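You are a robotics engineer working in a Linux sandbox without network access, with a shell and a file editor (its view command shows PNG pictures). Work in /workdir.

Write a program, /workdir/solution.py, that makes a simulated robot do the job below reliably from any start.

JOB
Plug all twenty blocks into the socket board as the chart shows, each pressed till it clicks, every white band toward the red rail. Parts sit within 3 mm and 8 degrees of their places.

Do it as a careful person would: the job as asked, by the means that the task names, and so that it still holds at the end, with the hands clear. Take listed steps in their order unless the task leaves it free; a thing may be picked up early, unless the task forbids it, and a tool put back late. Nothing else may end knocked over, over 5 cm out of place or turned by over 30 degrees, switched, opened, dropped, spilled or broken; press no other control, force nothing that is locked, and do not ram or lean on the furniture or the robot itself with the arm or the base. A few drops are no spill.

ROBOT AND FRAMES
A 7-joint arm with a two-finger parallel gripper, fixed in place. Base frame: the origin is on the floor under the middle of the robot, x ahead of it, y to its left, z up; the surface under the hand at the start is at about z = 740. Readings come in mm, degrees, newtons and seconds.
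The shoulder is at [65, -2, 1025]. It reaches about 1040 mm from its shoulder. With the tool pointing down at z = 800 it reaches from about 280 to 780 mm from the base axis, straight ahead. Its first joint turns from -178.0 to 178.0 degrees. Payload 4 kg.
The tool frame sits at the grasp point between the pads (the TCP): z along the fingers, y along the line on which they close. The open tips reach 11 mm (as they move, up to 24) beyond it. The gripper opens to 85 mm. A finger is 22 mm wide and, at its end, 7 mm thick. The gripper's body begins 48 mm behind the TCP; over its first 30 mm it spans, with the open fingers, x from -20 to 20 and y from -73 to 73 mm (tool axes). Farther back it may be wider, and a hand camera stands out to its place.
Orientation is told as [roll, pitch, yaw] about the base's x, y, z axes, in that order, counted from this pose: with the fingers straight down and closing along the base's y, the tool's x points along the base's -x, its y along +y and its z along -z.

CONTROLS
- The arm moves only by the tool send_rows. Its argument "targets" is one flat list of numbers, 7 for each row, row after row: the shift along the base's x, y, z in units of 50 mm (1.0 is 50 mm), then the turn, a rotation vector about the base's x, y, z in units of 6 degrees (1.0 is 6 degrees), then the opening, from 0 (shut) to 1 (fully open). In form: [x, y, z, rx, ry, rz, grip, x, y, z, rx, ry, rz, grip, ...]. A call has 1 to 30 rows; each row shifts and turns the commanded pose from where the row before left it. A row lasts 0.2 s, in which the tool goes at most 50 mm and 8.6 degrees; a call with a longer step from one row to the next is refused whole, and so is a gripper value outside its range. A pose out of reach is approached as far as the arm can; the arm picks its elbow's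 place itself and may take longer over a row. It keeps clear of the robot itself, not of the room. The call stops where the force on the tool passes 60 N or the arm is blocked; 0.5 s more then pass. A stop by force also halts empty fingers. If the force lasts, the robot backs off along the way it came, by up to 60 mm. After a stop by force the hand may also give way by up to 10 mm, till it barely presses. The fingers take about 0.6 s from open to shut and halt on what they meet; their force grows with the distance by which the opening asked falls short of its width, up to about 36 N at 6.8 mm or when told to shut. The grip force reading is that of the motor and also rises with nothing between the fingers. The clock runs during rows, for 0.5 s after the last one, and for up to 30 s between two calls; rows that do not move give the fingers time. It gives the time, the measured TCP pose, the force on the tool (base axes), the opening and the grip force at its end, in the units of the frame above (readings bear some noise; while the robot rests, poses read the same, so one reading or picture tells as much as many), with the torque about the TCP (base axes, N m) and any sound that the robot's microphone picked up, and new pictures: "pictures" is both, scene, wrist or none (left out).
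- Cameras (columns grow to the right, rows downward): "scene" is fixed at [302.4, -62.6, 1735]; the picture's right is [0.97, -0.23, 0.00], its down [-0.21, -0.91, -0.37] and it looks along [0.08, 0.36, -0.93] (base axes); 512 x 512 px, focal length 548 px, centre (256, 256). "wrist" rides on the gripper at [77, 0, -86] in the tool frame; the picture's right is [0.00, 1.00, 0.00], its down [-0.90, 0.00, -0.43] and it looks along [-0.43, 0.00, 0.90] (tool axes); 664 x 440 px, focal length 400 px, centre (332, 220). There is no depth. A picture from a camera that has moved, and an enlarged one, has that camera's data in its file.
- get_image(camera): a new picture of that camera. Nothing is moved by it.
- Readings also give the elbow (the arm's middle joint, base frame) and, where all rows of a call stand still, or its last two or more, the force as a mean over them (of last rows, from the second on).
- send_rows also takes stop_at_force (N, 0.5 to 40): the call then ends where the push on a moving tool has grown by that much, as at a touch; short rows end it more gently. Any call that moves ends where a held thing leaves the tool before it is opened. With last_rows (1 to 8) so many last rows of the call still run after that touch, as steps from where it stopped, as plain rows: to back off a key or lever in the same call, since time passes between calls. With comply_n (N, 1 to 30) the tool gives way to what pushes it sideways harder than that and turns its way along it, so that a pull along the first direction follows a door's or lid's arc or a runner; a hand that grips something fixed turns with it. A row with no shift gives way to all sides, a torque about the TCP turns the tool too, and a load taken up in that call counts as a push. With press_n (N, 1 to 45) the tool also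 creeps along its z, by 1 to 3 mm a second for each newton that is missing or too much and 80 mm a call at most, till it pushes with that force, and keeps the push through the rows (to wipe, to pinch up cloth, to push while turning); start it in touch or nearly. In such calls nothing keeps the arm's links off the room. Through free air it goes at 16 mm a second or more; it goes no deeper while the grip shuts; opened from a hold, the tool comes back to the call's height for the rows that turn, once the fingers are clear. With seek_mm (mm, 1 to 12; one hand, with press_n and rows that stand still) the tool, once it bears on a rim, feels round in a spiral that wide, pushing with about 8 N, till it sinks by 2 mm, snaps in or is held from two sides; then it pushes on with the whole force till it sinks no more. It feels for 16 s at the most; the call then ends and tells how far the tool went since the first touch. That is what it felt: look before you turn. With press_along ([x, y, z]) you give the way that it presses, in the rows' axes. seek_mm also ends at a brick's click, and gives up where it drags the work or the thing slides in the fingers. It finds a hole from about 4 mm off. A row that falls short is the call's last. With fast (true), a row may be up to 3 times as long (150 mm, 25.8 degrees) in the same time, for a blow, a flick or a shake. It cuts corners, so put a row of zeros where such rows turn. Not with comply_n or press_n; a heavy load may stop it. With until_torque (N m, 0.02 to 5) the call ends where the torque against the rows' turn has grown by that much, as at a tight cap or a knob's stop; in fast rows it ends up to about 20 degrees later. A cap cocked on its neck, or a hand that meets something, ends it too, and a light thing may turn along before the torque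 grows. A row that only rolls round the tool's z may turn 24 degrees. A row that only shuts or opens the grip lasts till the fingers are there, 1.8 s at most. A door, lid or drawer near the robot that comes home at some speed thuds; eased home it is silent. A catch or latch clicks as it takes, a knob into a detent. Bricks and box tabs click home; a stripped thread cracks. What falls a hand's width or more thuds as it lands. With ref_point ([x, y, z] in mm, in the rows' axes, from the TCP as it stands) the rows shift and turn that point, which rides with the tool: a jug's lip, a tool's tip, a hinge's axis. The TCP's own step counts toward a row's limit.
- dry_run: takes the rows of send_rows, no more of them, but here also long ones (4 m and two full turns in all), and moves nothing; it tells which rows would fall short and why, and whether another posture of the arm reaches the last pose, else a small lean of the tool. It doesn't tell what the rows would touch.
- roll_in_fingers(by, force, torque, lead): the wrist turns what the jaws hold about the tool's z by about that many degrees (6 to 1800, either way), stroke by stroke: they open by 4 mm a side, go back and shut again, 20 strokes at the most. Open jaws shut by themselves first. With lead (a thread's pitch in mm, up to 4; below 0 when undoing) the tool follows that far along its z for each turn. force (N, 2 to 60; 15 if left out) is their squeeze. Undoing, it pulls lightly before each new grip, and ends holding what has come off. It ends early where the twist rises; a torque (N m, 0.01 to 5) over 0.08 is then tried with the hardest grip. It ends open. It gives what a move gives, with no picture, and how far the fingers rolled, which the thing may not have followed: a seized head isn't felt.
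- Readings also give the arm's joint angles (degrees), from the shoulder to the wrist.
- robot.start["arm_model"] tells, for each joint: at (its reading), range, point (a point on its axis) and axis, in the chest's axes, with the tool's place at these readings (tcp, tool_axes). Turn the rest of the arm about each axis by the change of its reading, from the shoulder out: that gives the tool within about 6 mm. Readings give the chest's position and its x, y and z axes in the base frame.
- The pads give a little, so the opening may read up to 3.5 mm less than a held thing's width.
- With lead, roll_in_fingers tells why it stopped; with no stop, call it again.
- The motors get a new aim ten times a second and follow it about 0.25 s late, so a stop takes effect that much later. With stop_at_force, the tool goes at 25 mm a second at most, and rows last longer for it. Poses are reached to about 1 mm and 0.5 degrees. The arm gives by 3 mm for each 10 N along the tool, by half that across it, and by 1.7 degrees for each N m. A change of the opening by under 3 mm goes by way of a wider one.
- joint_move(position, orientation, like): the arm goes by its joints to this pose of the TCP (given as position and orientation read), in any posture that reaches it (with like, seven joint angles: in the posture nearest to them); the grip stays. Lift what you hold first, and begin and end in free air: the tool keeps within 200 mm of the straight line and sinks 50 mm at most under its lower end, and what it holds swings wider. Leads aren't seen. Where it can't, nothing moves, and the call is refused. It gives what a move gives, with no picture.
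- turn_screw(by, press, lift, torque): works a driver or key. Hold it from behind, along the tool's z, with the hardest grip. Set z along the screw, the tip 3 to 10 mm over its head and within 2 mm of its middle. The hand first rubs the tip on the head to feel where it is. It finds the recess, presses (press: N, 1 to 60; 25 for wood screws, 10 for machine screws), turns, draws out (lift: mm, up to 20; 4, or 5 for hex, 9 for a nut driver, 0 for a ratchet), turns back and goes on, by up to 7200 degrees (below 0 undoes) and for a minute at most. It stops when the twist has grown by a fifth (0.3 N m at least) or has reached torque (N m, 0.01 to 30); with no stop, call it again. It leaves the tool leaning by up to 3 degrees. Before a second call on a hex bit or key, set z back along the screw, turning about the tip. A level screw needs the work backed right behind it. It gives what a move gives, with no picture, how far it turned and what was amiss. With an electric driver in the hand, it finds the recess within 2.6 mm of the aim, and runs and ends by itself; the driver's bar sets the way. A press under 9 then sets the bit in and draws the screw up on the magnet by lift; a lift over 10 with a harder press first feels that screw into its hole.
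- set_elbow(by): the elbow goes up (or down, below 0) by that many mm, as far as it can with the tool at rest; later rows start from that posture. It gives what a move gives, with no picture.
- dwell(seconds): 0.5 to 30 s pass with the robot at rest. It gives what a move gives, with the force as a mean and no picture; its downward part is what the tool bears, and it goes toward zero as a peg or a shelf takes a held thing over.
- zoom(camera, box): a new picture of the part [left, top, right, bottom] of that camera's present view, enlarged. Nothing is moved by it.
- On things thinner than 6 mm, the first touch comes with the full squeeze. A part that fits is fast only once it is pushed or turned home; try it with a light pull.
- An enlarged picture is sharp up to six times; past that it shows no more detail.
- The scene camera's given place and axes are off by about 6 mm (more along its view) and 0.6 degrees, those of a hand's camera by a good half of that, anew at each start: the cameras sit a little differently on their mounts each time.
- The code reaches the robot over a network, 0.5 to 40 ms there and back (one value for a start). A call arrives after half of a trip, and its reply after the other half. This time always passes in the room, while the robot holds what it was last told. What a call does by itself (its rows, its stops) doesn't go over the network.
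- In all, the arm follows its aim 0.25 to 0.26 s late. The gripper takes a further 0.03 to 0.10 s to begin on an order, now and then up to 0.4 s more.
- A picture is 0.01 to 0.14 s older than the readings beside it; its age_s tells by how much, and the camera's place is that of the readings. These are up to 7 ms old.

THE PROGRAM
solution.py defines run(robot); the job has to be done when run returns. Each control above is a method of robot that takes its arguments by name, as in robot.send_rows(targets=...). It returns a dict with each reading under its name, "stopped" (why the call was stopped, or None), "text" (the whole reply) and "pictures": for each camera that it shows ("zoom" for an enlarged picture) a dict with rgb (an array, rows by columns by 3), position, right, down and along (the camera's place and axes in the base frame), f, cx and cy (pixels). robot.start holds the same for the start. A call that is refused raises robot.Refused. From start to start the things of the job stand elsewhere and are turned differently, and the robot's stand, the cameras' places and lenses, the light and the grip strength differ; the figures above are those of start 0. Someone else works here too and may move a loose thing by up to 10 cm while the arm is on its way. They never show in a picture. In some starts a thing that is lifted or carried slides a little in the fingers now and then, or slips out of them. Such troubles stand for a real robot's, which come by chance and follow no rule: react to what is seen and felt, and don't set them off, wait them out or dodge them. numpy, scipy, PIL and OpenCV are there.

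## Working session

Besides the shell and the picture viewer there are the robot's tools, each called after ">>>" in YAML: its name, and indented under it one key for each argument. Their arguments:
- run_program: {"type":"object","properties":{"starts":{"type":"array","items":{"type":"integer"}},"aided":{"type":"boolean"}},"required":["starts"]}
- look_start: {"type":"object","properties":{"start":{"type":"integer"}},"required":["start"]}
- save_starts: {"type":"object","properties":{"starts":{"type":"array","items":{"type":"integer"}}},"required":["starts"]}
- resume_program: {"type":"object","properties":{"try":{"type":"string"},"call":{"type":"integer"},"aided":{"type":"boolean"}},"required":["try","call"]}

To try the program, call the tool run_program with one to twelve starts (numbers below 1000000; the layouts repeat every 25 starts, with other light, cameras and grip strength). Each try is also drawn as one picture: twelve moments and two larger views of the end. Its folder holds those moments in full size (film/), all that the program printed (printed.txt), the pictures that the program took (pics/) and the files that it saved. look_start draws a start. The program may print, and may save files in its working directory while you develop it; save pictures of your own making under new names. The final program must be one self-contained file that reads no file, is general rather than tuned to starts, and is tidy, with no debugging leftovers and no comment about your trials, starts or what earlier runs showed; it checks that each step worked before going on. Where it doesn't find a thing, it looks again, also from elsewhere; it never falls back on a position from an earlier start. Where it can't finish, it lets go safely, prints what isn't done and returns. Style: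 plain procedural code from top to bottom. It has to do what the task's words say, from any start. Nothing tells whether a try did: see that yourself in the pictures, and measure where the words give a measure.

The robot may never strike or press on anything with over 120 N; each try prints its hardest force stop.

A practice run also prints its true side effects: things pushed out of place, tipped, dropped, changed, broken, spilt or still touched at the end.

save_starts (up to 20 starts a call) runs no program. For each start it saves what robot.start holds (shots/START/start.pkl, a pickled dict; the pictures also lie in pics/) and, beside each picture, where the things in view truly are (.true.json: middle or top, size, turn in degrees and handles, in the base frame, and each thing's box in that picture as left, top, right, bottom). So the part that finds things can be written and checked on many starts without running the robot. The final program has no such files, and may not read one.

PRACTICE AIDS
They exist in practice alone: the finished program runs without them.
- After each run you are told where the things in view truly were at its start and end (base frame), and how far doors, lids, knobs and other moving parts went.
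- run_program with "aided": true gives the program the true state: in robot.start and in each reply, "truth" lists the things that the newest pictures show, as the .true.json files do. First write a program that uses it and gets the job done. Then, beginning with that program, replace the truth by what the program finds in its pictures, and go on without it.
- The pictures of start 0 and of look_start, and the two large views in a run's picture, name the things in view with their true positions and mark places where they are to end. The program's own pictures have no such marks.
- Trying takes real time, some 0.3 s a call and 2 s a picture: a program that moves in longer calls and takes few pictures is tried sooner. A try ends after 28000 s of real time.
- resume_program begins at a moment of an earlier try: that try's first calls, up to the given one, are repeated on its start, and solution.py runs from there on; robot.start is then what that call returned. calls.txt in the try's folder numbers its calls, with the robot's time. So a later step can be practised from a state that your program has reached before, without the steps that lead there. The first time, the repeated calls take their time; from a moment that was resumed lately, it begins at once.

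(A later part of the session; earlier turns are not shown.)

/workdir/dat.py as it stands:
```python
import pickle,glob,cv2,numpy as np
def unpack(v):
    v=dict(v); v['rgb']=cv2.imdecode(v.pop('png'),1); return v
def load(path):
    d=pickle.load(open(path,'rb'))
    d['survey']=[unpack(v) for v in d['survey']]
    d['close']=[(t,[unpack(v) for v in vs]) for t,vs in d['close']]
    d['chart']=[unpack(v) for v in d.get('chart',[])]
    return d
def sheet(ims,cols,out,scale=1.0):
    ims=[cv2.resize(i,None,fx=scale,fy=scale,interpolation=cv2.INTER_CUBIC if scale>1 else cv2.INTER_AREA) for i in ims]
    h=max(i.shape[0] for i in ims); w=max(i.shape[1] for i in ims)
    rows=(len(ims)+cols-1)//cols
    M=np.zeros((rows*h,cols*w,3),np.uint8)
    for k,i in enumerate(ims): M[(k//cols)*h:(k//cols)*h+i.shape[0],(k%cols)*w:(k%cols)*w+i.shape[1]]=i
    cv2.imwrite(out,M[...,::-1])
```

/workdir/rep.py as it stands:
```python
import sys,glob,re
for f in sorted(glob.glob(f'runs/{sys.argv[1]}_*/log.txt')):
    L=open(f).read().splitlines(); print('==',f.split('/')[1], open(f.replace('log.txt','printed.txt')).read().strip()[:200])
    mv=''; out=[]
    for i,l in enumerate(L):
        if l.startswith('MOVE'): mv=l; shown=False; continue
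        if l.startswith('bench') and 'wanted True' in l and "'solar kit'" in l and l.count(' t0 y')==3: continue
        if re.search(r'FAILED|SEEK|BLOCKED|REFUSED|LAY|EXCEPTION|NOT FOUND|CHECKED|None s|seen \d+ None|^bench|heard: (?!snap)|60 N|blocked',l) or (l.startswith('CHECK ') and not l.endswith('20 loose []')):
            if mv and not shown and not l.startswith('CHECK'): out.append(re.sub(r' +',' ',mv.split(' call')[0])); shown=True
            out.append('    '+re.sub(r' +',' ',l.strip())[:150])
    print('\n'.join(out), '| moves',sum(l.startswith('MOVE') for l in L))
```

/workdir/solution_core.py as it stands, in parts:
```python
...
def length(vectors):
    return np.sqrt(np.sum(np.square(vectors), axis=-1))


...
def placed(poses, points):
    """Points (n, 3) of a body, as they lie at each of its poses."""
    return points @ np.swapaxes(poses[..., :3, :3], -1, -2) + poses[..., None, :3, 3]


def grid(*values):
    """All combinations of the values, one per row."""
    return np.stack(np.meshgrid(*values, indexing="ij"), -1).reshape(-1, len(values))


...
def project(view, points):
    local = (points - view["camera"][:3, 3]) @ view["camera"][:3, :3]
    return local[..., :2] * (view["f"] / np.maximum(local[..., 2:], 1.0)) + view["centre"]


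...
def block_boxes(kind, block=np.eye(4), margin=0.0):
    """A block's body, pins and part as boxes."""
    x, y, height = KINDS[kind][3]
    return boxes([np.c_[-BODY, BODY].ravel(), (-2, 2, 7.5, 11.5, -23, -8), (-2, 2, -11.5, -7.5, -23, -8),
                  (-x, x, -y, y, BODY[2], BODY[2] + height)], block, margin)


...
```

>>> run_program:
  starts: [244,201,202,203,204,205,207,210,212,213,215,216]

```text
start 244: the program ran to its end; ended at 1070 s after 536 calls; force stops 0; side effects: none; picture: runs/022_start244/film.png
truly, at the start (base frame, mm): toggle block middle [404.0, 193.0, 763.0], turned 2.0 degrees; resistor block middle [674.0, 299.0, 749.0], turned -45.0 degrees; diode block middle [470.0, 638.0, 758.0], turned -176.0 degrees; red lamp block middle [389.0, 274.0, 761.0], turned 38.0 degrees; push button block middle [316.0, 271.0, 759.0], turned 112.0 degrees; link block middle [706.0, 116.0, 757.0], turned 18.0 degrees; power resistor block middle [241.0, 337.0, 760.0], turned 55.0 degrees; green lamp block middle [783.0, 170.0, 761.0], turned 179.0 degrees; toggle block middle [398.0, 396.0, 765.0], turned 66.0 degrees; dimmer block middle [633.0, 474.0, 762.0], turned 107.0 degrees; resistor block middle [825.0, 227.0, 758.0], turned -125.0 degrees; yellow lamp block middle [551.0, 510.0, 761.0], turned -13.0 degrees; push button block middle [380.0, 342.0, 759.0], turned -60.0 degrees; diode block middle [290.0, 300.0, 749.0], turned -21.0 degrees; link block middle [506.0, 135.0, 757.0], turned 48.0 degrees; buzzer block middle [669.0, 418.0, 760.0], turned -58.0 degrees
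truly, at the end (base frame, mm): toggle block middle [590.0, 385.0, 768.0], turned -45.0 degrees; resistor block middle [496.0, 409.0, 763.0], turned 135.0 degrees; diode block middle [460.0, 374.0, 763.0], turned -45.0 degrees; red lamp block middle [425.0, 339.0, 766.0], turned -45.0 degrees; push button block middle [561.0, 415.0, 764.0], turned 135.0 degrees; link block middle [525.0, 380.0, 763.0], turned -44.0 degrees; power resistor block middle [614.0, 291.0, 765.0], turned 135.0 degrees; green lamp block middle [455.0, 309.0, 766.0], turned -45.0 degrees; toggle block middle [531.0, 445.0, 768.0], turned -45.0 degrees; dimmer block middle [555.0, 350.0, 767.0], turned 135.0 degrees; resistor block middle [520.0, 315.0, 763.0], turned -45.0 degrees; yellow lamp block middle [484.0, 279.0, 766.0], turned -46.0 degrees; push button block middle [620.0, 356.0, 764.0], turned -45.0 degrees; diode block middle [585.0, 320.0, 763.0], turned -46.0 degrees; link block middle [549.0, 285.0, 763.0], turned 135.0 degrees; buzzer block middle [514.0, 250.0, 765.0], turned -45.0 degrees

start 201: the program ran to its end; ended at 875 s after 419 calls; force stops 0; side effects: none; picture: runs/022_start201/film.png
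truly, at the start (base frame, mm): toggle block middle [384.0, 159.0, 763.0], turned -108.0 degrees; resistor block middle [615.0, 66.0, 758.0], turned 111.0 degrees; diode block middle [290.0, 240.0, 758.0], turned 176.0 degrees; red lamp block middle [703.0, 228.0, 761.0], turned -116.0 degrees; push button block middle [535.0, 17.0, 759.0], turned 146.0 degrees; link block middle [553.0, 247.0, 757.0], turned -21.0 degrees; power resistor block middle [193.0, 301.0, 760.0], turned 170.0 degrees; green lamp block middle [620.0, 183.0, 763.0], turned -120.0 degrees; toggle block middle [190.0, 426.0, 763.0], turned -129.0 degrees; dimmer block middle [359.0, 219.0, 762.0], turned 12.0 degrees; resistor block middle [639.0, 119.0, 758.0], turned 160.0 degrees; yellow lamp block middle [152.0, 360.0, 761.0], turned -130.0 degrees; push button block middle [765.0, 236.0, 759.0], turned 39.0 degrees; diode block middle [520.0, 199.0, 760.0], turned 124.0 degrees; link block middle [491.0, 39.0, 757.0], turned -141.0 degrees; buzzer block middle [490.0, 506.0, 760.0], turned 71.0 degrees
truly, at the end (base frame, mm): toggle block middle [460.0, 445.0, 768.0], turned 135.0 degrees; resistor block middle [449.0, 315.0, 763.0], turned 135.0 degrees; diode block middle [514.0, 320.0, 763.0], turned -45.0 degrees; red lamp block middle [354.0, 339.0, 766.0], turned -45.0 degrees; push button block middle [490.0, 415.0, 764.0], turned -45.0 degrees; link block middle [479.0, 285.0, 763.0], turned -44.0 degrees; power resistor block middle [544.0, 291.0, 765.0], turned 135.0 degrees; green lamp block middle [384.0, 309.0, 766.0], turned -45.0 degrees; toggle block middle [520.0, 385.0, 768.0], turned -46.0 degrees; dimmer block middle [484.0, 350.0, 767.0], turned 135.0 degrees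; resistor block middle [425.0, 409.0, 763.0], turned 135.0 degrees; yellow lamp block middle [414.0, 279.0, 766.0], turned -45.0 degrees; push button block middle [549.0, 356.0, 764.0], turned 135.0 degrees; diode block middle [390.0, 374.0, 763.0], turned -45.0 degrees; link block middle [455.0, 380.0, 763.0], turned 135.0 degrees; buzzer block middle [443.0, 250.0, 765.0], turned -45.0 degrees

start 202: the program ran to its end; ended at 1134 s after 568 calls; force stops 0; side effects: none; picture: runs/022_start202/film.png
truly, at the start (base frame, mm): toggle block middle [310.0, 363.0, 749.0], turned 175.0 degrees; resistor block middle [561.0, 120.0, 758.0], turned 84.0 degrees; diode block middle [434.0, 728.0, 758.0], turned -41.0 degrees; red lamp block middle [476.0, 119.0, 761.0], turned -71.0 degrees; push button block middle [391.0, 231.0, 759.0], turned 130.0 degrees; link block middle [665.0, 193.0, 757.0], turned -64.0 degrees; power resistor block middle [159.0, 439.0, 760.0], turned -175.0 degrees; green lamp block middle [675.0, 107.0, 761.0], turned 118.0 degrees; toggle block middle [214.0, 497.0, 763.0], turned 165.0 degrees; dimmer block middle [353.0, 302.0, 749.0], turned -10.0 degrees; resistor block middle [717.0, 419.0, 756.0], turned -144.0 degrees; yellow lamp block middle [191.0, 372.0, 761.0], turned 90.0 degrees; push button block middle [343.0, 248.0, 759.0], turned 168.0 degrees; diode block middle [274.0, 351.0, 758.0], turned 43.0 degrees; link block middle [565.0, 528.0, 757.0], turned 66.0 degrees; buzzer block middle [614.0, 449.0, 760.0], turned -117.0 degrees
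truly, at the end (base frame, mm): toggle block middle [460.0, 515.0, 768.0], turned 135.0 degrees; resistor block middle [449.0, 385.0, 763.0], turned -45.0 degrees; diode block middle [514.0, 391.0, 763.0], turned -45.0 degrees; red lamp block middle [354.0, 409.0, 766.0], turned -45.0 degrees; push button block middle [549.0, 426.0, 764.0], turned 135.0 degrees; link block middle [455.0, 450.0, 763.0], turned -45.0 degrees; power resistor block middle [419.0, 415.0, 765.0], turned 135.0 degrees; green lamp block middle [384.0, 380.0, 766.0], turned -45.0 degrees; toggle block middle [520.0, 456.0, 768.0], turned 135.0 degrees; dimmer block middle [484.0, 421.0, 767.0], turned 135.0 degrees; resistor block middle [425.0, 480.0, 763.0], turned -44.0 degrees; yellow lamp block middle [414.0, 350.0, 766.0], turned -45.0 degrees; push button block middle [490.0, 486.0, 764.0], turned 135.0 degrees; diode block middle [390.0, 445.0, 763.0], turned -45.0 degrees; link block middle [479.0, 356.0, 763.0], turned -45.0 degrees; buzzer block middle [443.0, 320.0, 765.0], turned -44.0 degrees

start 203: the program ran to its end; ended at 1032 s after 547 calls; force stops 0; side effects: none; picture: runs/022_start203/film.png
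truly, at the start (base frame, mm): toggle block middle [607.0, 403.0, 763.0], turned 67.0 degrees; resistor block middle [551.0, 148.0, 758.0], turned 29.0 degrees; diode block middle [273.0, 498.0, 760.0], turned 135.0 degrees; red lamp block middle [241.0, 268.0, 761.0], turned -144.0 degrees; push button block middle [613.0, 156.0, 759.0], turned 138.0 degrees; link block middle [808.0, 337.0, 757.0], turned -130.0 degrees; power resistor block middle [530.0, 502.0, 760.0], turned 41.0 degrees; green lamp block middle [449.0, 80.0, 761.0], turned 15.0 degrees; toggle block middle [289.0, 241.0, 763.0], turned -72.0 degrees; dimmer block middle [152.0, 373.0, 762.0], turned -175.0 degrees; resistor block middle [656.0, 71.0, 758.0], turned 97.0 degrees; yellow lamp block middle [292.0, 597.0, 761.0], turned 63.0 degrees; push button block middle [430.0, 151.0, 761.0], turned -45.0 degrees; diode block middle [329.0, 212.0, 758.0], turned 107.0 degrees; link block middle [459.0, 566.0, 757.0], turned -39.0 degrees; buzzer block middle [358.0, 465.0, 760.0], turned 145.0 degrees
truly, at the end (base frame, mm): toggle block middle [484.0, 421.0, 768.0], turned -45.0 degrees; resistor block middle [390.0, 445.0, 763.0], turned 135.0 degrees; diode block middle [354.0, 409.0, 763.0], turned -46.0 degrees; red lamp block middle [319.0, 374.0, 766.0], turned -45.0 degrees; push button block middle [455.0, 450.0, 764.0], turned 135.0 degrees; link block middle [443.0, 320.0, 763.0], turned -45.0 degrees; power resistor block middle [384.0, 380.0, 765.0], turned -45.0 degrees; green lamp block middle [349.0, 344.0, 766.0], turned -45.0 degrees; toggle block middle [425.0, 480.0, 768.0], turned 135.0 degrees; dimmer block middle [449.0, 385.0, 767.0], turned 134.0 degrees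; resistor block middle [414.0, 350.0, 763.0], turned 135.0 degrees; yellow lamp block middle [378.0, 315.0, 766.0], turned -45.0 degrees; push button block middle [514.0, 391.0, 764.0], turned -46.0 degrees; diode block middle [479.0, 356.0, 763.0], turned -45.0 degrees; link block middle [419.0, 415.0, 763.0], turned -45.0 degrees; buzzer block middle [408.0, 285.0, 765.0], turned -45.0 degrees

start 204: the program ran to its end; ended at 1110 s after 563 calls; force stops 0; side effects: none; picture: runs/022_start204/film.png
truly, at the start (base frame, mm): toggle block middle [376.0, 149.0, 763.0], turned -119.0 degrees; resistor block middle [871.0, 258.0, 758.0], turned -103.0 degrees; diode block middle [347.0, 510.0, 758.0], turned -132.0 degrees; red lamp block middle [550.0, -46.0, 761.0], turned 74.0 degrees; push button block middle [681.0, 332.0, 759.0], turned 162.0 degrees; link block middle [741.0, 158.0, 757.0], turned -142.0 degrees; power resistor block middle [198.0, 300.0, 760.0], turned 50.0 degrees; green lamp block middle [383.0, 194.0, 749.0], turned 156.0 degrees; toggle block middle [294.0, 226.0, 763.0], turned 117.0 degrees; dimmer block middle [434.0, 116.0, 762.0], turned -2.0 degrees; resistor block middle [667.0, 28.0, 758.0], turned -37.0 degrees; yellow lamp block middle [338.0, 275.0, 749.0], turned -67.0 degrees; push button block middle [546.0, 460.0, 759.0], turned -75.0 degrees; diode block middle [363.0, 232.0, 749.0], turned 3.0 degrees; link block middle [620.0, 1.0, 757.0], turned -84.0 degrees; buzzer block middle [426.0, 436.0, 762.0], turned -45.0 degrees
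truly, at the end (base frame, mm): toggle block middle [555.0, 350.0, 768.0], turned 135.0 degrees; resistor block middle [484.0, 279.0, 763.0], turned 135.0 degrees; diode block middle [425.0, 339.0, 763.0], turned -45.0 degrees; red lamp block middle [390.0, 303.0, 766.0], turned -45.0 degrees; push button block middle [525.0, 380.0, 764.0], turned -46.0 degrees; link block middle [514.0, 250.0, 763.0], turned 135.0 degrees; power resistor block middle [455.0, 309.0, 765.0], turned 135.0 degrees; green lamp block middle [419.0, 274.0, 766.0], turned -45.0 degrees; toggle block middle [496.0, 409.0, 768.0], turned 135.0 degrees; dimmer block middle [520.0, 315.0, 767.0], turned 135.0 degrees; resistor block middle [460.0, 374.0, 763.0], turned 135.0 degrees; yellow lamp block middle [449.0, 244.0, 766.0], turned -45.0 degrees; push button block middle [585.0, 320.0, 764.0], turned -44.0 degrees; diode block middle [549.0, 285.0, 763.0], turned -45.0 degrees; link block middle [490.0, 344.0, 763.0], turned -44.0 degrees; buzzer block middle [479.0, 214.0, 765.0], turned -45.0 degrees

start 205: the program ran to its end; ended at 1180 s after 592 calls; force stops 0; side effects: none; picture: runs/022_start205/film.png
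truly, at the start (base frame, mm): toggle block middle [739.0, 159.0, 763.0], turned 75.0 degrees; resistor block middle [556.0, -17.0, 758.0], turned -56.0 degrees; diode block middle [306.0, 178.0, 756.0], turned 153.0 degrees; red lamp block middle [414.0, 68.0, 761.0], turned 167.0 degrees; push button block middle [282.0, 191.0, 759.0], turned 89.0 degrees; link block middle [672.0, 78.0, 757.0], turned -98.0 degrees; power resistor block middle [329.0, 132.0, 760.0], turned 162.0 degrees; green lamp block middle [551.0, 177.0, 754.0], turned 133.0 degrees; toggle block middle [155.0, 289.0, 763.0], turned -36.0 degrees; dimmer block middle [255.0, 397.0, 762.0], turned 32.0 degrees; resistor block middle [615.0, 2.0, 758.0], turned 139.0 degrees; yellow lamp block middle [228.0, 366.0, 749.0], turned 8.0 degrees; push button block middle [583.0, 362.0, 759.0], turned -169.0 degrees; diode block middle [334.0, 299.0, 749.0], turned -45.0 degrees; link block middle [632.0, 56.0, 757.0], turned 45.0 degrees; buzzer block middle [382.0, 118.0, 760.0], turned 110.0 degrees
truly, at the end (base frame, mm): toggle block middle [520.0, 315.0, 768.0], turned -46.0 degrees; resistor block middle [425.0, 339.0, 763.0], turned -45.0 degrees; diode block middle [390.0, 303.0, 763.0], turned -45.0 degrees; red lamp block middle [354.0, 268.0, 766.0], turned -45.0 degrees; push button block middle [490.0, 344.0, 764.0], turned 134.0 degrees; link block middle [455.0, 309.0, 763.0], turned -45.0 degrees; power resistor block middle [544.0, 220.0, 765.0], turned -45.0 degrees; green lamp block middle [384.0, 238.0, 766.0], turned -45.0 degrees; toggle block middle [460.0, 374.0, 768.0], turned -45.0 degrees; dimmer block middle [484.0, 279.0, 767.0], turned 135.0 degrees; resistor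 block middle [449.0, 244.0, 763.0], turned 135.0 degrees; yellow lamp block middle [414.0, 209.0, 766.0], turned -45.0 degrees; push button block middle [549.0, 285.0, 764.0], turned -45.0 degrees; diode block middle [514.0, 250.0, 763.0], turned -46.0 degrees; link block middle [479.0, 214.0, 763.0], turned 135.0 degrees; buzzer block middle [443.0, 179.0, 765.0], turned -45.0 degrees

start 207: the program ran to its end; ended at 1339 s after 701 calls; force stops 0; side effects: none; picture: runs/022_start207/film.png
truly, at the start (base frame, mm): toggle block middle [194.0, 229.0, 763.0], turned 160.0 degrees; resistor block middle [719.0, 207.0, 758.0], turned -168.0 degrees; diode block middle [121.0, 359.0, 757.0], turned -77.0 degrees; red lamp block middle [485.0, 181.0, 753.0], turned 135.0 degrees; push button block middle [260.0, 177.0, 759.0], turned -54.0 degrees; link block middle [675.0, 174.0, 757.0], turned -88.0 degrees; power resistor block middle [242.0, 269.0, 760.0], turned 84.0 degrees; green lamp block middle [555.0, 41.0, 749.0], turned 11.0 degrees; toggle block middle [372.0, 404.0, 754.0], turned -41.0 degrees; dimmer block middle [554.0, 379.0, 762.0], turned 107.0 degrees; resistor block middle [596.0, 337.0, 758.0], turned -174.0 degrees; yellow lamp block middle [236.0, 459.0, 749.0], turned -41.0 degrees; push button block middle [623.0, 112.0, 759.0], turned -14.0 degrees; diode block middle [321.0, 134.0, 758.0], turned 68.0 degrees; link block middle [670.0, 307.0, 749.0], turned 3.0 degrees; buzzer block middle [470.0, 466.0, 760.0], turned -97.0 degrees
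truly, at the end (base frame, mm): toggle block middle [425.0, 409.0, 768.0], turned 135.0 degrees; resistor block middle [414.0, 279.0, 763.0], turned -46.0 degrees; diode block middle [354.0, 339.0, 763.0], turned -45.0 degrees; red lamp block middle [319.0, 303.0, 766.0], turned -45.0 degrees; push button block middle [514.0, 320.0, 764.0], turned -45.0 degrees; link block middle [443.0, 250.0, 763.0], turned -45.0 degrees; power resistor block middle [384.0, 309.0, 765.0], turned 135.0 degrees; green lamp block middle [349.0, 274.0, 766.0], turned -44.0 degrees; toggle block middle [484.0, 350.0, 768.0], turned 135.0 degrees; dimmer block middle [449.0, 315.0, 767.0], turned -46.0 degrees; resistor block middle [390.0, 374.0, 763.0], turned 135.0 degrees; yellow lamp block middle [378.0, 244.0, 766.0], turned -45.0 degrees; push button block middle [455.0, 380.0, 764.0], turned -45.0 degrees; diode block middle [479.0, 285.0, 763.0], turned -45.0 degrees; link block middle [419.0, 344.0, 763.0], turned 135.0 degrees; buzzer block middle [408.0, 214.0, 765.0], turned -45.0 degrees

start 210: the program ran to its end; ended at 1078 s after 524 calls; force stops 0; side effects: none; picture: runs/022_start210/film.png
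truly, at the start (base frame, mm): toggle block middle [294.0, 249.0, 763.0], turned 20.0 degrees; resistor block middle [674.0, 186.0, 758.0], turned -57.0 degrees; diode block middle [148.0, 338.0, 758.0], turned 49.0 degrees; red lamp block middle [436.0, 100.0, 761.0], turned 33.0 degrees; push button block middle [551.0, 73.0, 759.0], turned -48.0 degrees; link block middle [630.0, 388.0, 757.0], turned -91.0 degrees; power resistor block middle [369.0, 405.0, 753.0], turned -45.0 degrees; green lamp block middle [759.0, 310.0, 761.0], turned 148.0 degrees; toggle block middle [336.0, 214.0, 763.0], turned -108.0 degrees; dimmer block middle [279.0, 312.0, 762.0], turned 42.0 degrees; resistor block middle [616.0, 109.0, 758.0], turned -145.0 degrees; yellow lamp block middle [439.0, 610.0, 749.0], turned 1.0 degrees; push button block middle [598.0, 434.0, 759.0], turned 176.0 degrees; diode block middle [392.0, 128.0, 758.0], turned -69.0 degrees; link block middle [749.0, 210.0, 757.0], turned 178.0 degrees; buzzer block middle [391.0, 472.0, 762.0], turned -45.0 degrees
truly, at the end (base frame, mm): toggle block middle [520.0, 385.0, 768.0], turned 135.0 degrees; resistor block middle [449.0, 315.0, 763.0], turned -44.0 degrees; diode block middle [390.0, 374.0, 763.0], turned -45.0 degrees; red lamp block middle [354.0, 339.0, 766.0], turned -45.0 degrees; push button block middle [549.0, 356.0, 764.0], turned -45.0 degrees; link block middle [479.0, 285.0, 763.0], turned -45.0 degrees; power resistor block middle [544.0, 291.0, 765.0], turned 135.0 degrees; green lamp block middle [384.0, 309.0, 766.0], turned -45.0 degrees; toggle block middle [460.0, 445.0, 768.0], turned -45.0 degrees; dimmer block middle [484.0, 350.0, 767.0], turned -45.0 degrees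; resistor block middle [425.0, 409.0, 763.0], turned 135.0 degrees; yellow lamp block middle [414.0, 279.0, 766.0], turned -45.0 degrees; push button block middle [490.0, 415.0, 764.0], turned 135.0 degrees; diode block middle [514.0, 320.0, 763.0], turned -45.0 degrees; link block middle [455.0, 380.0, 763.0], turned 134.0 degrees; buzzer block middle [443.0, 250.0, 765.0], turned -45.0 degrees

start 212: the program ran to its end; ended at 1331 s after 714 calls; force stops 0; side effects: none; picture: runs/022_start212/film.png
truly, at the start (base frame, mm): toggle block middle [842.0, 244.0, 763.0], turned 46.0 degrees; resistor block middle [661.0, 404.0, 754.0], turned -147.0 degrees; diode block middle [404.0, 208.0, 758.0], turned -78.0 degrees; red lamp block middle [561.0, 10.0, 749.0], turned -119.0 degrees; push button block middle [256.0, 257.0, 759.0], turned -119.0 degrees; link block middle [645.0, 2.0, 756.0], turned 55.0 degrees; power resistor block middle [328.0, 267.0, 760.0], turned -29.0 degrees; green lamp block middle [680.0, 320.0, 761.0], turned -71.0 degrees; toggle block middle [333.0, 201.0, 763.0], turned 79.0 degrees; dimmer block middle [411.0, 421.0, 764.0], turned 133.0 degrees; resistor block middle [619.0, 244.0, 749.0], turned 135.0 degrees; yellow lamp block middle [374.0, 160.0, 761.0], turned 46.0 degrees; push button block middle [703.0, 100.0, 759.0], turned 137.0 degrees; diode block middle [443.0, 114.0, 758.0], turned 44.0 degrees; link block middle [622.0, 87.0, 754.0], turned -62.0 degrees; buzzer block middle [242.0, 375.0, 760.0], turned 76.0 degrees
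truly, at the end (base frame, mm): toggle block middle [555.0, 350.0, 768.0], turned -45.0 degrees; resistor block middle [460.0, 374.0, 763.0], turned 135.0 degrees; diode block middle [425.0, 339.0, 763.0], turned -45.0 degrees; red lamp block middle [390.0, 303.0, 766.0], turned -45.0 degrees; push button block middle [585.0, 320.0, 764.0], turned -45.0 degrees; link block middle [514.0, 250.0, 763.0], turned -45.0 degrees; power resistor block middle [455.0, 309.0, 765.0], turned -45.0 degrees; green lamp block middle [419.0, 274.0, 766.0], turned -45.0 degrees; toggle block middle [496.0, 409.0, 768.0], turned -45.0 degrees; dimmer block middle [520.0, 315.0, 767.0], turned 135.0 degrees; resistor block middle [484.0, 279.0, 763.0], turned -44.0 degrees; yellow lamp block middle [449.0, 244.0, 766.0], turned -45.0 degrees; push button block middle [525.0, 380.0, 764.0], turned 135.0 degrees; diode block middle [549.0, 285.0, 763.0], turned -45.0 degrees; link block middle [490.0, 344.0, 763.0], turned 135.0 degrees; buzzer block middle [479.0, 214.0, 765.0], turned -45.0 degrees

start 213: the program ran to its end; ended at 1171 s after 591 calls; force stops 0; side effects: none; picture: runs/022_start213/film.png
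truly, at the start (base frame, mm): toggle block middle [426.0, 139.0, 763.0], turned -164.0 degrees; resistor block middle [707.0, 90.0, 758.0], turned 53.0 degrees; diode block middle [363.0, 511.0, 749.0], turned -30.0 degrees; red lamp block middle [482.0, 180.0, 761.0], turned -36.0 degrees; push button block middle [792.0, 203.0, 759.0], turned -84.0 degrees; link block middle [876.0, 384.0, 757.0], turned 125.0 degrees; power resistor block middle [221.0, 392.0, 749.0], turned -37.0 degrees; green lamp block middle [658.0, 47.0, 761.0], turned 76.0 degrees; toggle block middle [377.0, 240.0, 763.0], turned -68.0 degrees; dimmer block middle [644.0, 433.0, 762.0], turned 70.0 degrees; resistor block middle [502.0, 71.0, 758.0], turned -27.0 degrees; yellow lamp block middle [516.0, 486.0, 762.0], turned 20.0 degrees; push button block middle [416.0, 381.0, 758.0], turned -70.0 degrees; diode block middle [363.0, 602.0, 749.0], turned -60.0 degrees; link block middle [433.0, 214.0, 757.0], turned -149.0 degrees; buzzer block middle [730.0, 363.0, 760.0], turned 66.0 degrees
truly, at the end (base frame, mm): toggle block middle [531.0, 445.0, 768.0], turned 135.0 degrees; resistor block middle [496.0, 409.0, 763.0], turned -45.0 degrees; diode block middle [460.0, 374.0, 763.0], turned -45.0 degrees; red lamp block middle [425.0, 339.0, 766.0], turned -45.0 degrees; push button block middle [620.0, 356.0, 764.0], turned -45.0 degrees; link block middle [549.0, 285.0, 763.0], turned -45.0 degrees; power resistor block middle [614.0, 291.0, 765.0], turned 134.0 degrees; green lamp block middle [455.0, 309.0, 766.0], turned -45.0 degrees; toggle block middle [590.0, 385.0, 768.0], turned -44.0 degrees; dimmer block middle [555.0, 350.0, 767.0], turned 135.0 degrees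; resistor block middle [520.0, 315.0, 763.0], turned 135.0 degrees; yellow lamp block middle [484.0, 279.0, 766.0], turned -45.0 degrees; push button block middle [561.0, 415.0, 764.0], turned 133.0 degrees; diode block middle [585.0, 320.0, 763.0], turned -45.0 degrees; link block middle [525.0, 380.0, 763.0], turned -45.0 degrees; buzzer block middle [514.0, 250.0, 765.0], turned -45.0 degrees

start 215: the program ran to its end; ended at 1086 s after 584 calls; force stops 0; side effects: none; picture: runs/022_start215/film.png
truly, at the start (base frame, mm): toggle block middle [798.0, 204.0, 763.0], turned -71.0 degrees; resistor block middle [570.0, 373.0, 758.0], turned -64.0 degrees; diode block middle [283.0, 176.0, 749.0], turned -85.0 degrees; red lamp block middle [680.0, 81.0, 761.0], turned 169.0 degrees; push button block middle [602.0, 41.0, 759.0], turned 114.0 degrees; link block middle [498.0, -69.0, 757.0], turned -9.0 degrees; power resistor block middle [188.0, 325.0, 760.0], turned 0.0 degrees; green lamp block middle [737.0, 152.0, 761.0], turned -69.0 degrees; toggle block middle [230.0, 362.0, 763.0], turned 148.0 degrees; dimmer block middle [373.0, 520.0, 762.0], turned 142.0 degrees; resistor block middle [548.0, 168.0, 758.0], turned -103.0 degrees; yellow lamp block middle [354.0, 438.0, 763.0], turned -45.0 degrees; push button block middle [321.0, 189.0, 759.0], turned -124.0 degrees; diode block middle [498.0, 496.0, 756.0], turned -135.0 degrees; link block middle [642.0, 309.0, 757.0], turned -46.0 degrees; buzzer block middle [453.0, 423.0, 761.0], turned 21.0 degrees
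truly, at the end (base frame, mm): toggle block middle [520.0, 315.0, 768.0], turned -45.0 degrees; resistor block middle [425.0, 339.0, 763.0], turned -45.0 degrees; diode block middle [514.0, 250.0, 763.0], turned -45.0 degrees; red lamp block middle [354.0, 268.0, 766.0], turned -45.0 degrees; push button block middle [549.0, 285.0, 764.0], turned 135.0 degrees; link block middle [479.0, 214.0, 763.0], turned -45.0 degrees; power resistor block middle [419.0, 274.0, 765.0], turned -44.0 degrees; green lamp block middle [384.0, 238.0, 766.0], turned -45.0 degrees; toggle block middle [460.0, 374.0, 768.0], turned 135.0 degrees; dimmer block middle [484.0, 279.0, 767.0], turned 135.0 degrees; resistor block middle [449.0, 244.0, 763.0], turned 135.0 degrees; yellow lamp block middle [414.0, 209.0, 766.0], turned -45.0 degrees; push button block middle [490.0, 344.0, 764.0], turned 135.0 degrees; diode block middle [390.0, 303.0, 763.0], turned -45.0 degrees; link block middle [455.0, 309.0, 763.0], turned 135.0 degrees; buzzer block middle [443.0, 179.0, 765.0], turned -45.0 degrees

start 216: the program ran to its end; ended at 1039 s after 527 calls; force stops 0; side effects: none; picture: runs/022_start216/film.png
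truly, at the start (base frame, mm): toggle block middle [254.0, 349.0, 749.0], turned -176.0 degrees; resistor block middle [733.0, 301.0, 758.0], turned 82.0 degrees; diode block middle [187.0, 416.0, 759.0], turned 120.0 degrees; red lamp block middle [375.0, 209.0, 761.0], turned -144.0 degrees; push button block middle [544.0, 125.0, 749.0], turned 110.0 degrees; link block middle [605.0, 376.0, 757.0], turned -58.0 degrees; power resistor block middle [429.0, 670.0, 760.0], turned 48.0 degrees; green lamp block middle [663.0, 255.0, 761.0], turned -97.0 degrees; toggle block middle [435.0, 194.0, 763.0], turned 155.0 degrees; dimmer block middle [592.0, 516.0, 762.0], turned 47.0 degrees; resistor block middle [621.0, 142.0, 758.0], turned -6.0 degrees; yellow lamp block middle [453.0, 559.0, 761.0], turned 139.0 degrees; push button block middle [342.0, 249.0, 759.0], turned -34.0 degrees; diode block middle [297.0, 297.0, 758.0], turned -60.0 degrees; link block middle [765.0, 347.0, 757.0], turned 46.0 degrees; buzzer block middle [408.0, 252.0, 760.0], turned -12.0 degrees
truly, at the end (base frame, mm): toggle block middle [460.0, 515.0, 768.0], turned 135.0 degrees; resistor block middle [425.0, 480.0, 763.0], turned -45.0 degrees; diode block middle [390.0, 445.0, 763.0], turned -45.0 degrees; red lamp block middle [354.0, 409.0, 766.0], turned -45.0 degrees; push button block middle [549.0, 426.0, 764.0], turned 135.0 degrees; link block middle [455.0, 450.0, 763.0], turned -45.0 degrees; power resistor block middle [544.0, 361.0, 765.0], turned 135.0 degrees; green lamp block middle [384.0, 380.0, 766.0], turned -45.0 degrees; toggle block middle [520.0, 456.0, 768.0], turned -45.0 degrees; dimmer block middle [484.0, 421.0, 767.0], turned 135.0 degrees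; resistor block middle [449.0, 385.0, 763.0], turned -45.0 degrees; yellow lamp block middle [414.0, 350.0, 766.0], turned -45.0 degrees; push button block middle [490.0, 486.0, 764.0], turned -45.0 degrees; diode block middle [514.0, 391.0, 763.0], turned -45.0 degrees; link block middle [479.0, 356.0, 763.0], turned 135.0 degrees; buzzer block middle [443.0, 320.0, 765.0], turned -45.0 degrees
```

```bash
cd /workdir && python rep.py 022 | grep -v "push SEEK.*snap\|leg FAILED\|joints FAILED" | awk '/^MOVE/{m=$0; next} {if(m && $0 !~ /CHECK|^==/){print m}; m=""; print}' | cut -c1-140 | head -120
cat > ends.py <<'EOF'
import sys,glob,cv2,numpy as np
ims=[]
for r in sorted(glob.glob(f'runs/{sys.argv[1]}_*')):
    fs=sorted(glob.glob(r+'/pics/*wrist.png'))
    im=cv2.imread(fs[-3])[20:330,140:520].copy(); cv2.putText(im,r.split('start')[1],(4,22),0,0.8,(0,255,255),2); ims.append(im)
while len(ims)%4: ims.append(ims[0]*0)
cv2.imwrite('v/ends.png',np.vstack([np.hstack(ims[i:i+4]) for i in range(0,len(ims),4)]))
EOF
python ends.py 022
```

```text
== 022_start201 
    CHECKED 20 call 418 t 871.9 real 909 cpu 128 | moves 20
== 022_start202 
    CHECKED 20 call 567 t 1129.8 real 1114 cpu 154 | moves 23
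== 022_start203 
MOVE 1 push button [278.6 -21.1 23. ] t0 y3 c1.1/1.5 w18/31 tw0 0>0 cell 4
    travel FAILED [-42.1 75.8 112.7] t180 y-90 calls 1 4.1 [50. 48.4 3.1 67.8 -2.7 63.9 -1.9]
    DELIVER FAILED 0.0 [-41.2 72.3 114.8] t180 y-90
MOVE 20 capacitor [-118.1 -34.9 23. ] t0 y12 c3.5/5.6 w34/47 tw0 0>0 cell 18
    TAKE FAILED
    CHECKED 20 call 546 t 1028.1 real 1035 cpu 137 | moves 23
== 022_start204 
    CHECKED 20 call 560 t 1106.2 real 1135 cpu 167 | moves 25
== 022_start205 
MOVE 2 bulb [-118.1 13.6 14.9] t53 y2 c4.3/5.0 w34/47 tw0 38>15 cell 19
    refit bulb 1 [57] None s0.86 p0.44 e0.58
    TAKE FAILED
MOVE 22 push button [ -81.3 -180.5 23. ] t0 y-45 c1.3/1.7 w18/31 tw0 7>8 cell 4
    refit push button 1 [119] None s0.01 p-0.83 e0.00
    TAKE FAILED
    CHECKED 20 call 589 t 1176.1 real 1199 cpu 168 | moves 26
== 022_start207 
MOVE 4 toggle [-117.1 33.4 14.1] t55 y-176 c5.2/6.9 w34/47 tw0 25>30 cell 0
    set_down 8 [ 0. 75. 28.] t0 y-0 REFUSED [-1.2 -2.2 19.4 -0.1 -0. -0.3] [-0.1 0.1 -0.2]
    set_down 0 [-84. 75. 28.] t0 y-0 REFUSED [ 0.2 -2.5 19.4 0.2 0.2 -0.2] [-0.4 -1. -0.2]
    set_down 0 [-84. 75. 28.] t0 y180 REFUSED [-1.4 -1.4 17.8 0.2 0.2 -0.1] [0.4 0.4 0. ]
    set_down 8 [ 0. 75. 28.] t0 y180 REFUSED [-0.6 -1.5 19. -0.3 -0.1 0.1] [-0.2 -0.1 0. ]
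    CHECKED 20 call 698 t 1335.2 real 1268 cpu 211 | moves 25
== 022_start210 
MOVE 14 resistor [250.3 43. 23. ] t0 y-12 c1.2/1.6 w18/31 tw0 0>0 cell 10
    refit resistor 1 [86] None s0.10 p-0.91 e0.20
    TAKE FAILED
    CHECKED 20 call 522 t 1074.4 real 1115 cpu 164 | moves 25
== 022_start212 
MOVE 7 resistor [ 178.9 -139.7 26. ] t90 y0 c4.7/6.6 w34/47 tw0 37>52 cell 10
    refit resistor 1 [73] None s0.55 p-0.42 e0.57
    TAKE FAILED
MOVE 26 toggle [277.6 203. 23. ] t0 y-88 c7.0/7.7 w18/37 tw13 26>22 cell 8
    TAKE FAILED
MOVE 28 toggle [204.8 100.7 25. ] t0 y-180 c1.4/1.7 w18/31 tw0 0>0 cell 8
    travel FAILED [ -0.1 75.7 115. ] t180 y-90 calls 1 130.1 [ 25. 59.5 0.6 44.2 -0.6 76.4 -94.3]
    DELIVER FAILED 0.0 [126.9 104.2 114.6] t180 y155
    CHECKED 20 call 708 t 1326.6 real 1262 cpu 174 | moves 30
== 022_start213 
    CHECKED 20 call 590 t 1167.3 real 1134 cpu 147 | moves 24
== 022_start215 
MOVE 9 link [ 90.2 157. 23. ] t0 y179 c1.3/1.7 w18/31 tw0 8>8 cell 5
    refit link 1 [66] None s0.28 p-0.69 e0.15
    TAKE FAILED
    CHECKED 20 call 582 t 1082.3 real 1125 cpu 167 | moves 26
== 022_start216 
    CHECKED 20 call 526 t 1035.3 real 1065 cpu 155 | moves 23
== 022_start244 
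    CHECKED 20 call 531 t 1066.3 real 1064 cpu 146 | moves 24
```

View /workdir/v/ends.png

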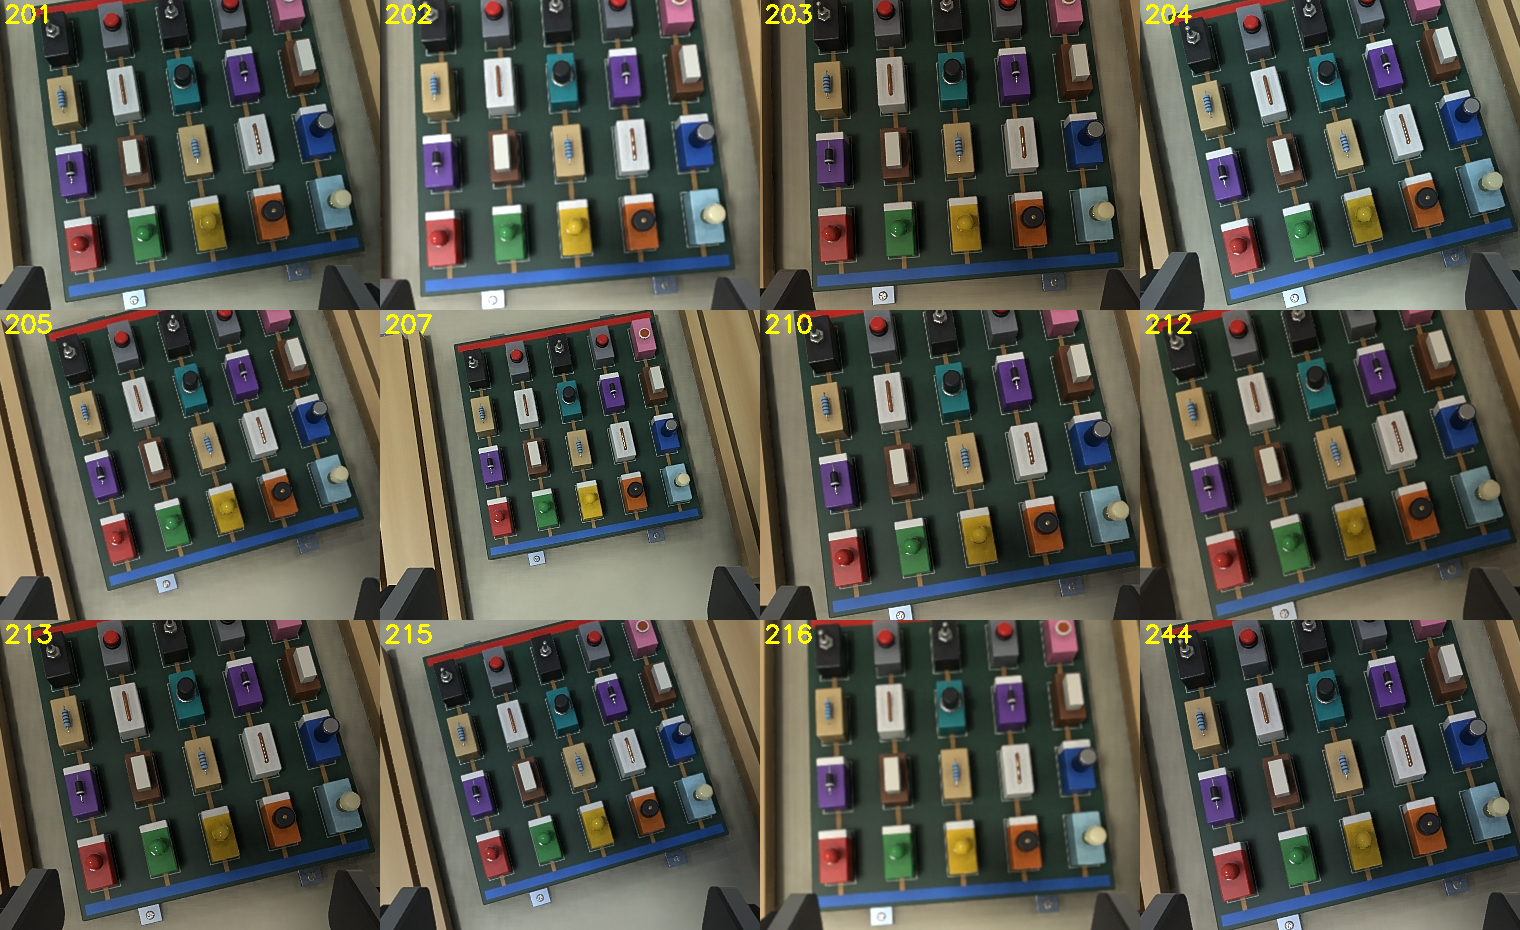

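```bash
cd /workdir && awk '/^MOVE 4 /{p=1} /^MOVE 5 /{p=0} p' runs/022_start207/log.txt | cut -c1-170 | head -110; echo; awk '/^MOVE 20 /{p=1} /^MOVE 21 /{p=0} p' runs/022_start203/log.txt | cut -c1-170 | head -20
```

```text
MOVE 4 toggle [-117.1   33.4   14.1] t55 y-176 c5.2/6.9 w34/47 tw0 25>30 cell 0 call 212 t 422.9 real 542 cpu 93
      open 47.0 47.3 [-0.7  0.4  0.5]
    refit toggle 1 [76] [-4.3 -0.2  0.1 -0.4  0.6 -0.8] s0.65 p0.00 e0.52
      feel 34.7 -> [ 1.9  0.  -1.3 -0.2 -0.1 -0.1] [-0.6 -0.4  0.5] True
      feel 2.1 -> [ 0.4  0.1  0.6 -0.1 -0.1 -0.2] [-0.  -0.1  0.1] True
      feel 18.5 -> [-1.  -0.3  0.6  0.3  0.2 -0. ] [ 0.1  0.1 -0.6] True
      feel 0.7 -> [-0.6 -0.3  0.3  0.2  0.1 -0.1] [-0.5 -0.5  0.4] True
      feel 0.7 -> [ 0.2  0.3  0.4 -0.3 -0.1  0.4] [-0.7 -0.3  0.4] True
      open 0.0 34.2 [0.7 0.1 0.7]
    seen 77 [ 0.2 -0.  -3.   0.5  0.3  0.4] [0.87] (0.7, 3)
      feel 40.9 -> [ 1.5  0.7  1.4 -0.3  0.2 -0.2] [-0.1 -0.4  0.2] True
    seen 78 [-0.2 -0.   0.   0.   0.  -0.7] [0.98] (0.7, 3)
      feel 3.4 -> [ 0.2 -0.9 -0.3  0.3 -0.1  0.2] [-0.3 -0.3  0.4] True
      feel 0.5 -> [-0.5  0.7  0.5  0.2 -0.   0.1] [-0.3  0.7 -1. ] True
      feel 0.4 -> [ 1.1 -0.1 -1.  -0.3 -0.2  0. ] [0.4 0.8 0.1] True
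      feel 0.7 -> [-0.4 -0.   0.9 -0.2  0.1  0.1] [-1.1 -0.5  0.2] True
      feel 22.6 -> [ 0.4  0.7 -0.4 -0.2  0.4  0. ] [-1.7 -1.3  0.7] True
    push  [ 0.   0.  19.6 -0.2 -0.   0.1] left -3.4 [-1.7 -1.3  0.7] 
  set_down 8 [ 0. 75. 28.] t0 y-0 REFUSED [-1.2 -2.2 19.4 -0.1 -0.  -0.3] [-0.1  0.1 -0.2]
      feel 43.0 -> [ 0.   1.9 -2.3  0.2  0.3 -0.2] [-0.1 -0.2  0.7] True
    seen 79 [ 0.   0.   0.  -0.   0.  -0.2] [0.98] (0.7, 3)
      feel 1.8 -> [ 0.7  1.1  0.8 -0.2  0.   0.2] [-0.5  0.2  0.5] True
      feel 1.5 -> [ 0.2 -0.5  0.5  0.1 -0.4  0.1] [-0.1  0.1  0.2] True
      feel 0.4 -> [ 0.  -0.2  0.2  0.2  0.4  0.1] [ 0.3 -0.  -0.6] True
      feel 22.5 -> [-0.1  0.9 -0.2 -0.2 -0.   0.1] [ 1.4 -2.7  1.3] True
    push  [ 0.1 -0.4 19.5  0.2  0.3  0.1] left -3.2 [ 1.4 -2.7  1.3] 
  set_down 0 [-84.  75.  28.] t0 y-0 REFUSED [ 0.2 -2.5 19.4  0.2  0.2 -0.2] [-0.4 -1.  -0.2]
      feel 43.3 -> [ 1.1 -1.5  0.3 -0.3  0.3  0.4] [ 0.4 -0.4 -0.7] True
    seen 80 [-0.8 -0.1 -0.7  0.   0.   0.1] [0.9] (0.7, 3)
      feel 2.3 -> [-0.2  1.4 -1.   0.1 -0.2 -0.4] [-0.7 -0.4  0.3] True
      feel 0.9 -> [-0.3 -0.3  0.4  0.   0.   0.3] [-0.  -0.3  0.5] True
      feel 22.1 -> [-0.1  0.2 -0.4 -0.2 -0.1 -0.1] [-0.8 -1.7  0. ] True
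    push  [-0.3  0.2 19.1  0.1 -0.1  0.1] left -3.4 [-0.8 -1.7  0. ] 
  set_down 0 [-84.  75.  28.] t0 y180 REFUSED [-1.4 -1.4 17.8  0.2  0.2 -0.1] [0.4 0.4 0. ]
      feel 40.8 -> [ 2.3  1.8  2.1 -0.3 -0.3 -0. ] [ 0.1  0.4 -0.2] True
    seen 81 [-0. -0.  0. -0. -0. -0.] [0.88] (0.7, 3)
      feel 4.5 -> [-1.2  0.2  0.6  0.2  0.1  0. ] [0.5 0.8 0.7] True
      feel 0.8 -> [-0.6  0.4 -0.5  0.1  0.   0. ] [0.4 0.4 0.3] True
      feel 0.6 -> [-0.8  0.2  0.6  0.1  0.   0. ] [-0.4  0.  -0.8] True
      feel 0.8 -> [ 0.9 -0.1 -0.7 -0.4 -0.3 -0.1] [0.2 0.5 0.6] True
      feel 21.6 -> [-0.8 -0.2 -0.4  0.2  0.2  0.2] [-2.1  2.2  0.9] True
    push  [ 0.4  0.  18.6 -0.4 -0.3 -0.1] left -3.4 [-2.1  2.2  0.9] 
  set_down 8 [ 0. 75. 28.] t0 y180 REFUSED [-0.6 -1.5 19.  -0.3 -0.1  0.1] [-0.2 -0.1  0. ]
      feel 43.5 -> [-0.3  0.1  1.3 -0.  -0.2 -0. ] [-0.7  0.   0.1] True
    seen 82 [-0.  -0.   0.  -0.  -0.   0.1] [0.74] (0.7, 3)
      feel 3.2 -> [-0.3 -0.4 -0.5 -0.  -0.2  0.1] [ 0.5 -0.2 -0.6] True
      feel 21.8 -> [ 0.4  0.1 -0.3  0.   0.   0. ] [-0.4  0.   0.7] True
    push  [-0.3 -0.5 18.8 -0.  -0.2  0.1] left -3.3 [-0.4  0.   0.7] 
  set_down None [151.9 100.3  25. ] t0 y-180 done [ 0.  -0.4 -3.3 -0.  -0.2  0.1] [-0.4  0.   0.7]
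      open 41.0 40.9 [ 0.4 -0.7 -0.2]

MOVE 20 capacitor [-118.1  -34.9   23. ] t0 y12 c3.5/5.6 w34/47 tw0 0>0 cell 18 call 452 t 855.4 real 900 cpu 120
      open 47.0 47.2 [-0.4 -0.8 -0.5]
    refit capacitor 1 [102] [-2.9 -1.3  0.   0.  -0.  -6.6] s0.49 p0.58 e0.31
      feel 23.1 -> [-2.2  1.7  0.4  0.1 -0.2 -0. ] [ 0.3 -0.7 -0.7] True
      feel 2.5 -> [ 1.1 -0.2 -0.1 -0.3  0.1  0.1] [-0.5 -0.4  0.3] True
      feel 17.9 -> [-0.1 -0.3 -0.5  0.3  0.2  0.1] [0.3 0.3 0.4] True
      open 0.0 4.7 [ 1.6 -5.2 12.2]
      ! 461 [] stopped in row 1: the held thing left the tool; the commanded pose is  [ 1.2  0.4 -0.1] 0.0
      open 47.0 47.2 [-0.6 -0.1 -0.6]
  TAKE FAILED
  find 4 views [-233.1 -149.9    9. ] [-3.1 80.1 59. ] 1 missing 1 s
      capacitor [-123.2  -30.3   13.9] t56 y0 S2.56 s0.82 p1.04
```

```bash
cd /workdir && cat > s3.py <<'EOF'
from solution_core import *
from dat import *
import sys
def draw(v,kind,P,col):
    im=v['rgb']
    for fr,h in zip(*block_boxes(kind,P)):
        C=grid(*[(-1,1)]*3); px=project(v,placed(fr,C*h))
        for i in range(8):
            for j in range(i):
                if np.abs(C[i]-C[j]).sum()==2: yield px[i],px[j],col
ims=[]
r=sys.argv[1]
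for f in sys.argv[2:]:
    v,k,A,B=pickle.load(open(f'runs/{r}/{f}.pkl','rb')); v=unpack(v)
    c=project(v,A[None,:3,3])[0]; s=v['f']/length(A[:3,3]-v['camera'][:3,3]); z=380/(70*s)
    M=np.array([[z,0,190-z*c[0]],[0,z,190-z*c[1]]]); im=cv2.warpAffine(v['rgb'],M,(380,380),flags=cv2.INTER_CUBIC)
    im=(255*(im/255.)**0.7).astype(np.uint8); ims.append(im.copy())
    for P,col in ((A,(255,255,0)),(B,(255,0,255))):
        if P is not None:
            for a,b,col in draw(v,k,P,col): cv2.line(im,tuple((M@np.r_[a,1]).round().astype(int)),tuple((M@np.r_[b,1]).round().astype(int)),col,1)
    ims.append(im)
sheet(ims[::2]+ims[1::2],len(ims)//2,'v/h.png')
EOF
python s3.py 022_start207 hover076 held077 held078 held082; grep -n "toggle" runs/022_start207/log.txt | cut -c1-150; sed -n '/^MOVE 5 /,+25p' runs/022_start207/log.txt | cut -c1-150 | grep -v feel
```

```text
22:      toggle [-117.4   33.3   14.5] t52 y-176 S1.83 s0.75 p0.42
24:      toggle [-120.2 -215.8   23. ] t0 y25 S1.75 s0.76 p0.29
42:      toggle [-117.1   33.4   14.1] t55 y-176 S1.85 s0.79 p0.39
104:MOVE 4 toggle [-117.1   33.4   14.1] t55 y-176 c5.2/6.9 w34/47 tw0 25>30 cell 0 call 212 t 422.9 real 542 cpu 93
106:    refit toggle 1 [76] [-4.3 -0.2  0.1 -0.4  0.6 -0.8] s0.65 p0.00 e0.52
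417:MOVE 19 toggle [-120.2 -215.8   23. ] t0 y25 c1.4/7.8 w18/31 tw0 8>8 cell 0 call 543 t 1021.7 real 1060 cpu 168
419:    refit toggle 1 [125] [-0.  -0.3 -0.   0.   0.   0.1] s0.89 p0.19 e0.58
438:MOVE 20 toggle [152.   99.9  25. ] t0 y-180 c1.4/7.7 w18/31 tw0 0>0 cell 8 call 564 t 1055.0 real 1086 cpu 173
440:    refit toggle 1 [128] [-0.1  1.1 -0.  -0.  -0.  -0.3] s0.91 p0.50 e0.75
574:    refit toggle 4 [146, 149, 148, 147] [-0.2 -0.2 -0.1 -0.  -1.4  0.2] s0.65 p0.31 e0.60
575:    refit toggle 3 [149, 146, 147] [ 0.1 -0.  -0.2 -0.  -1.   0.1] s0.76 p0.51 e0.45
MOVE 5 red lamp [118.1 -44.1  14.6] t53 y180 c4.0/6.2 w34/47 tw0 15>38 cell 3 call 282 t 549.4 real 657 cpu 107
      open 47.0 47.3 [-0.4  0.   0.3]
    refit red lamp 1 [83] [-0.  -0.3  0.   0.4 -0.5  0.1] s0.92 p1.02 e0.72
      open 0.0 34.1 [ 0.1 -0.1 -0.4]
    seen 84 [-0.3 -0.1 -0.7  0.2 -0.6  0.3] [0.88] (0.7, 3)
    seen 85 [-0.   0.  -0.   0.1  0.3 -0.1] [0.94] (0.7, 3)
      ! 300 ['heard: snap'] stopped in row 12: the force on the tool changed by as much as was ask [ 0.9  0.8 -0.8] 34.1
    push  [ 0.5  0.9 19.   0.2 -0.4  0.1] left -0.1 [ 0.9  0.8 -0.8] heard: snap
  set_down 3 [-84. -75.  28.] t0 y-0 done [ 0.2 -0.  -0.1  0.2 -0.1  0.1] [ 0.9  0.8 -0.8]
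      open 41.0 40.8 [-0.8 -0.1  0.4]
MOVE 6 dimmer [ 29.1 144.8  23. ] t0 y152 c1.1/1.5 w18/31 tw0 0>0 cell 9 call 302 t 588.2 real 693 cpu 112
      open 31.0 30.9 [0.6 0.2 0.2]
    refit dimmer 1 [86] [ 0.   0.3 -0.  -0.  -0.  -0. ] s0.94 p0.77 e0.88
```

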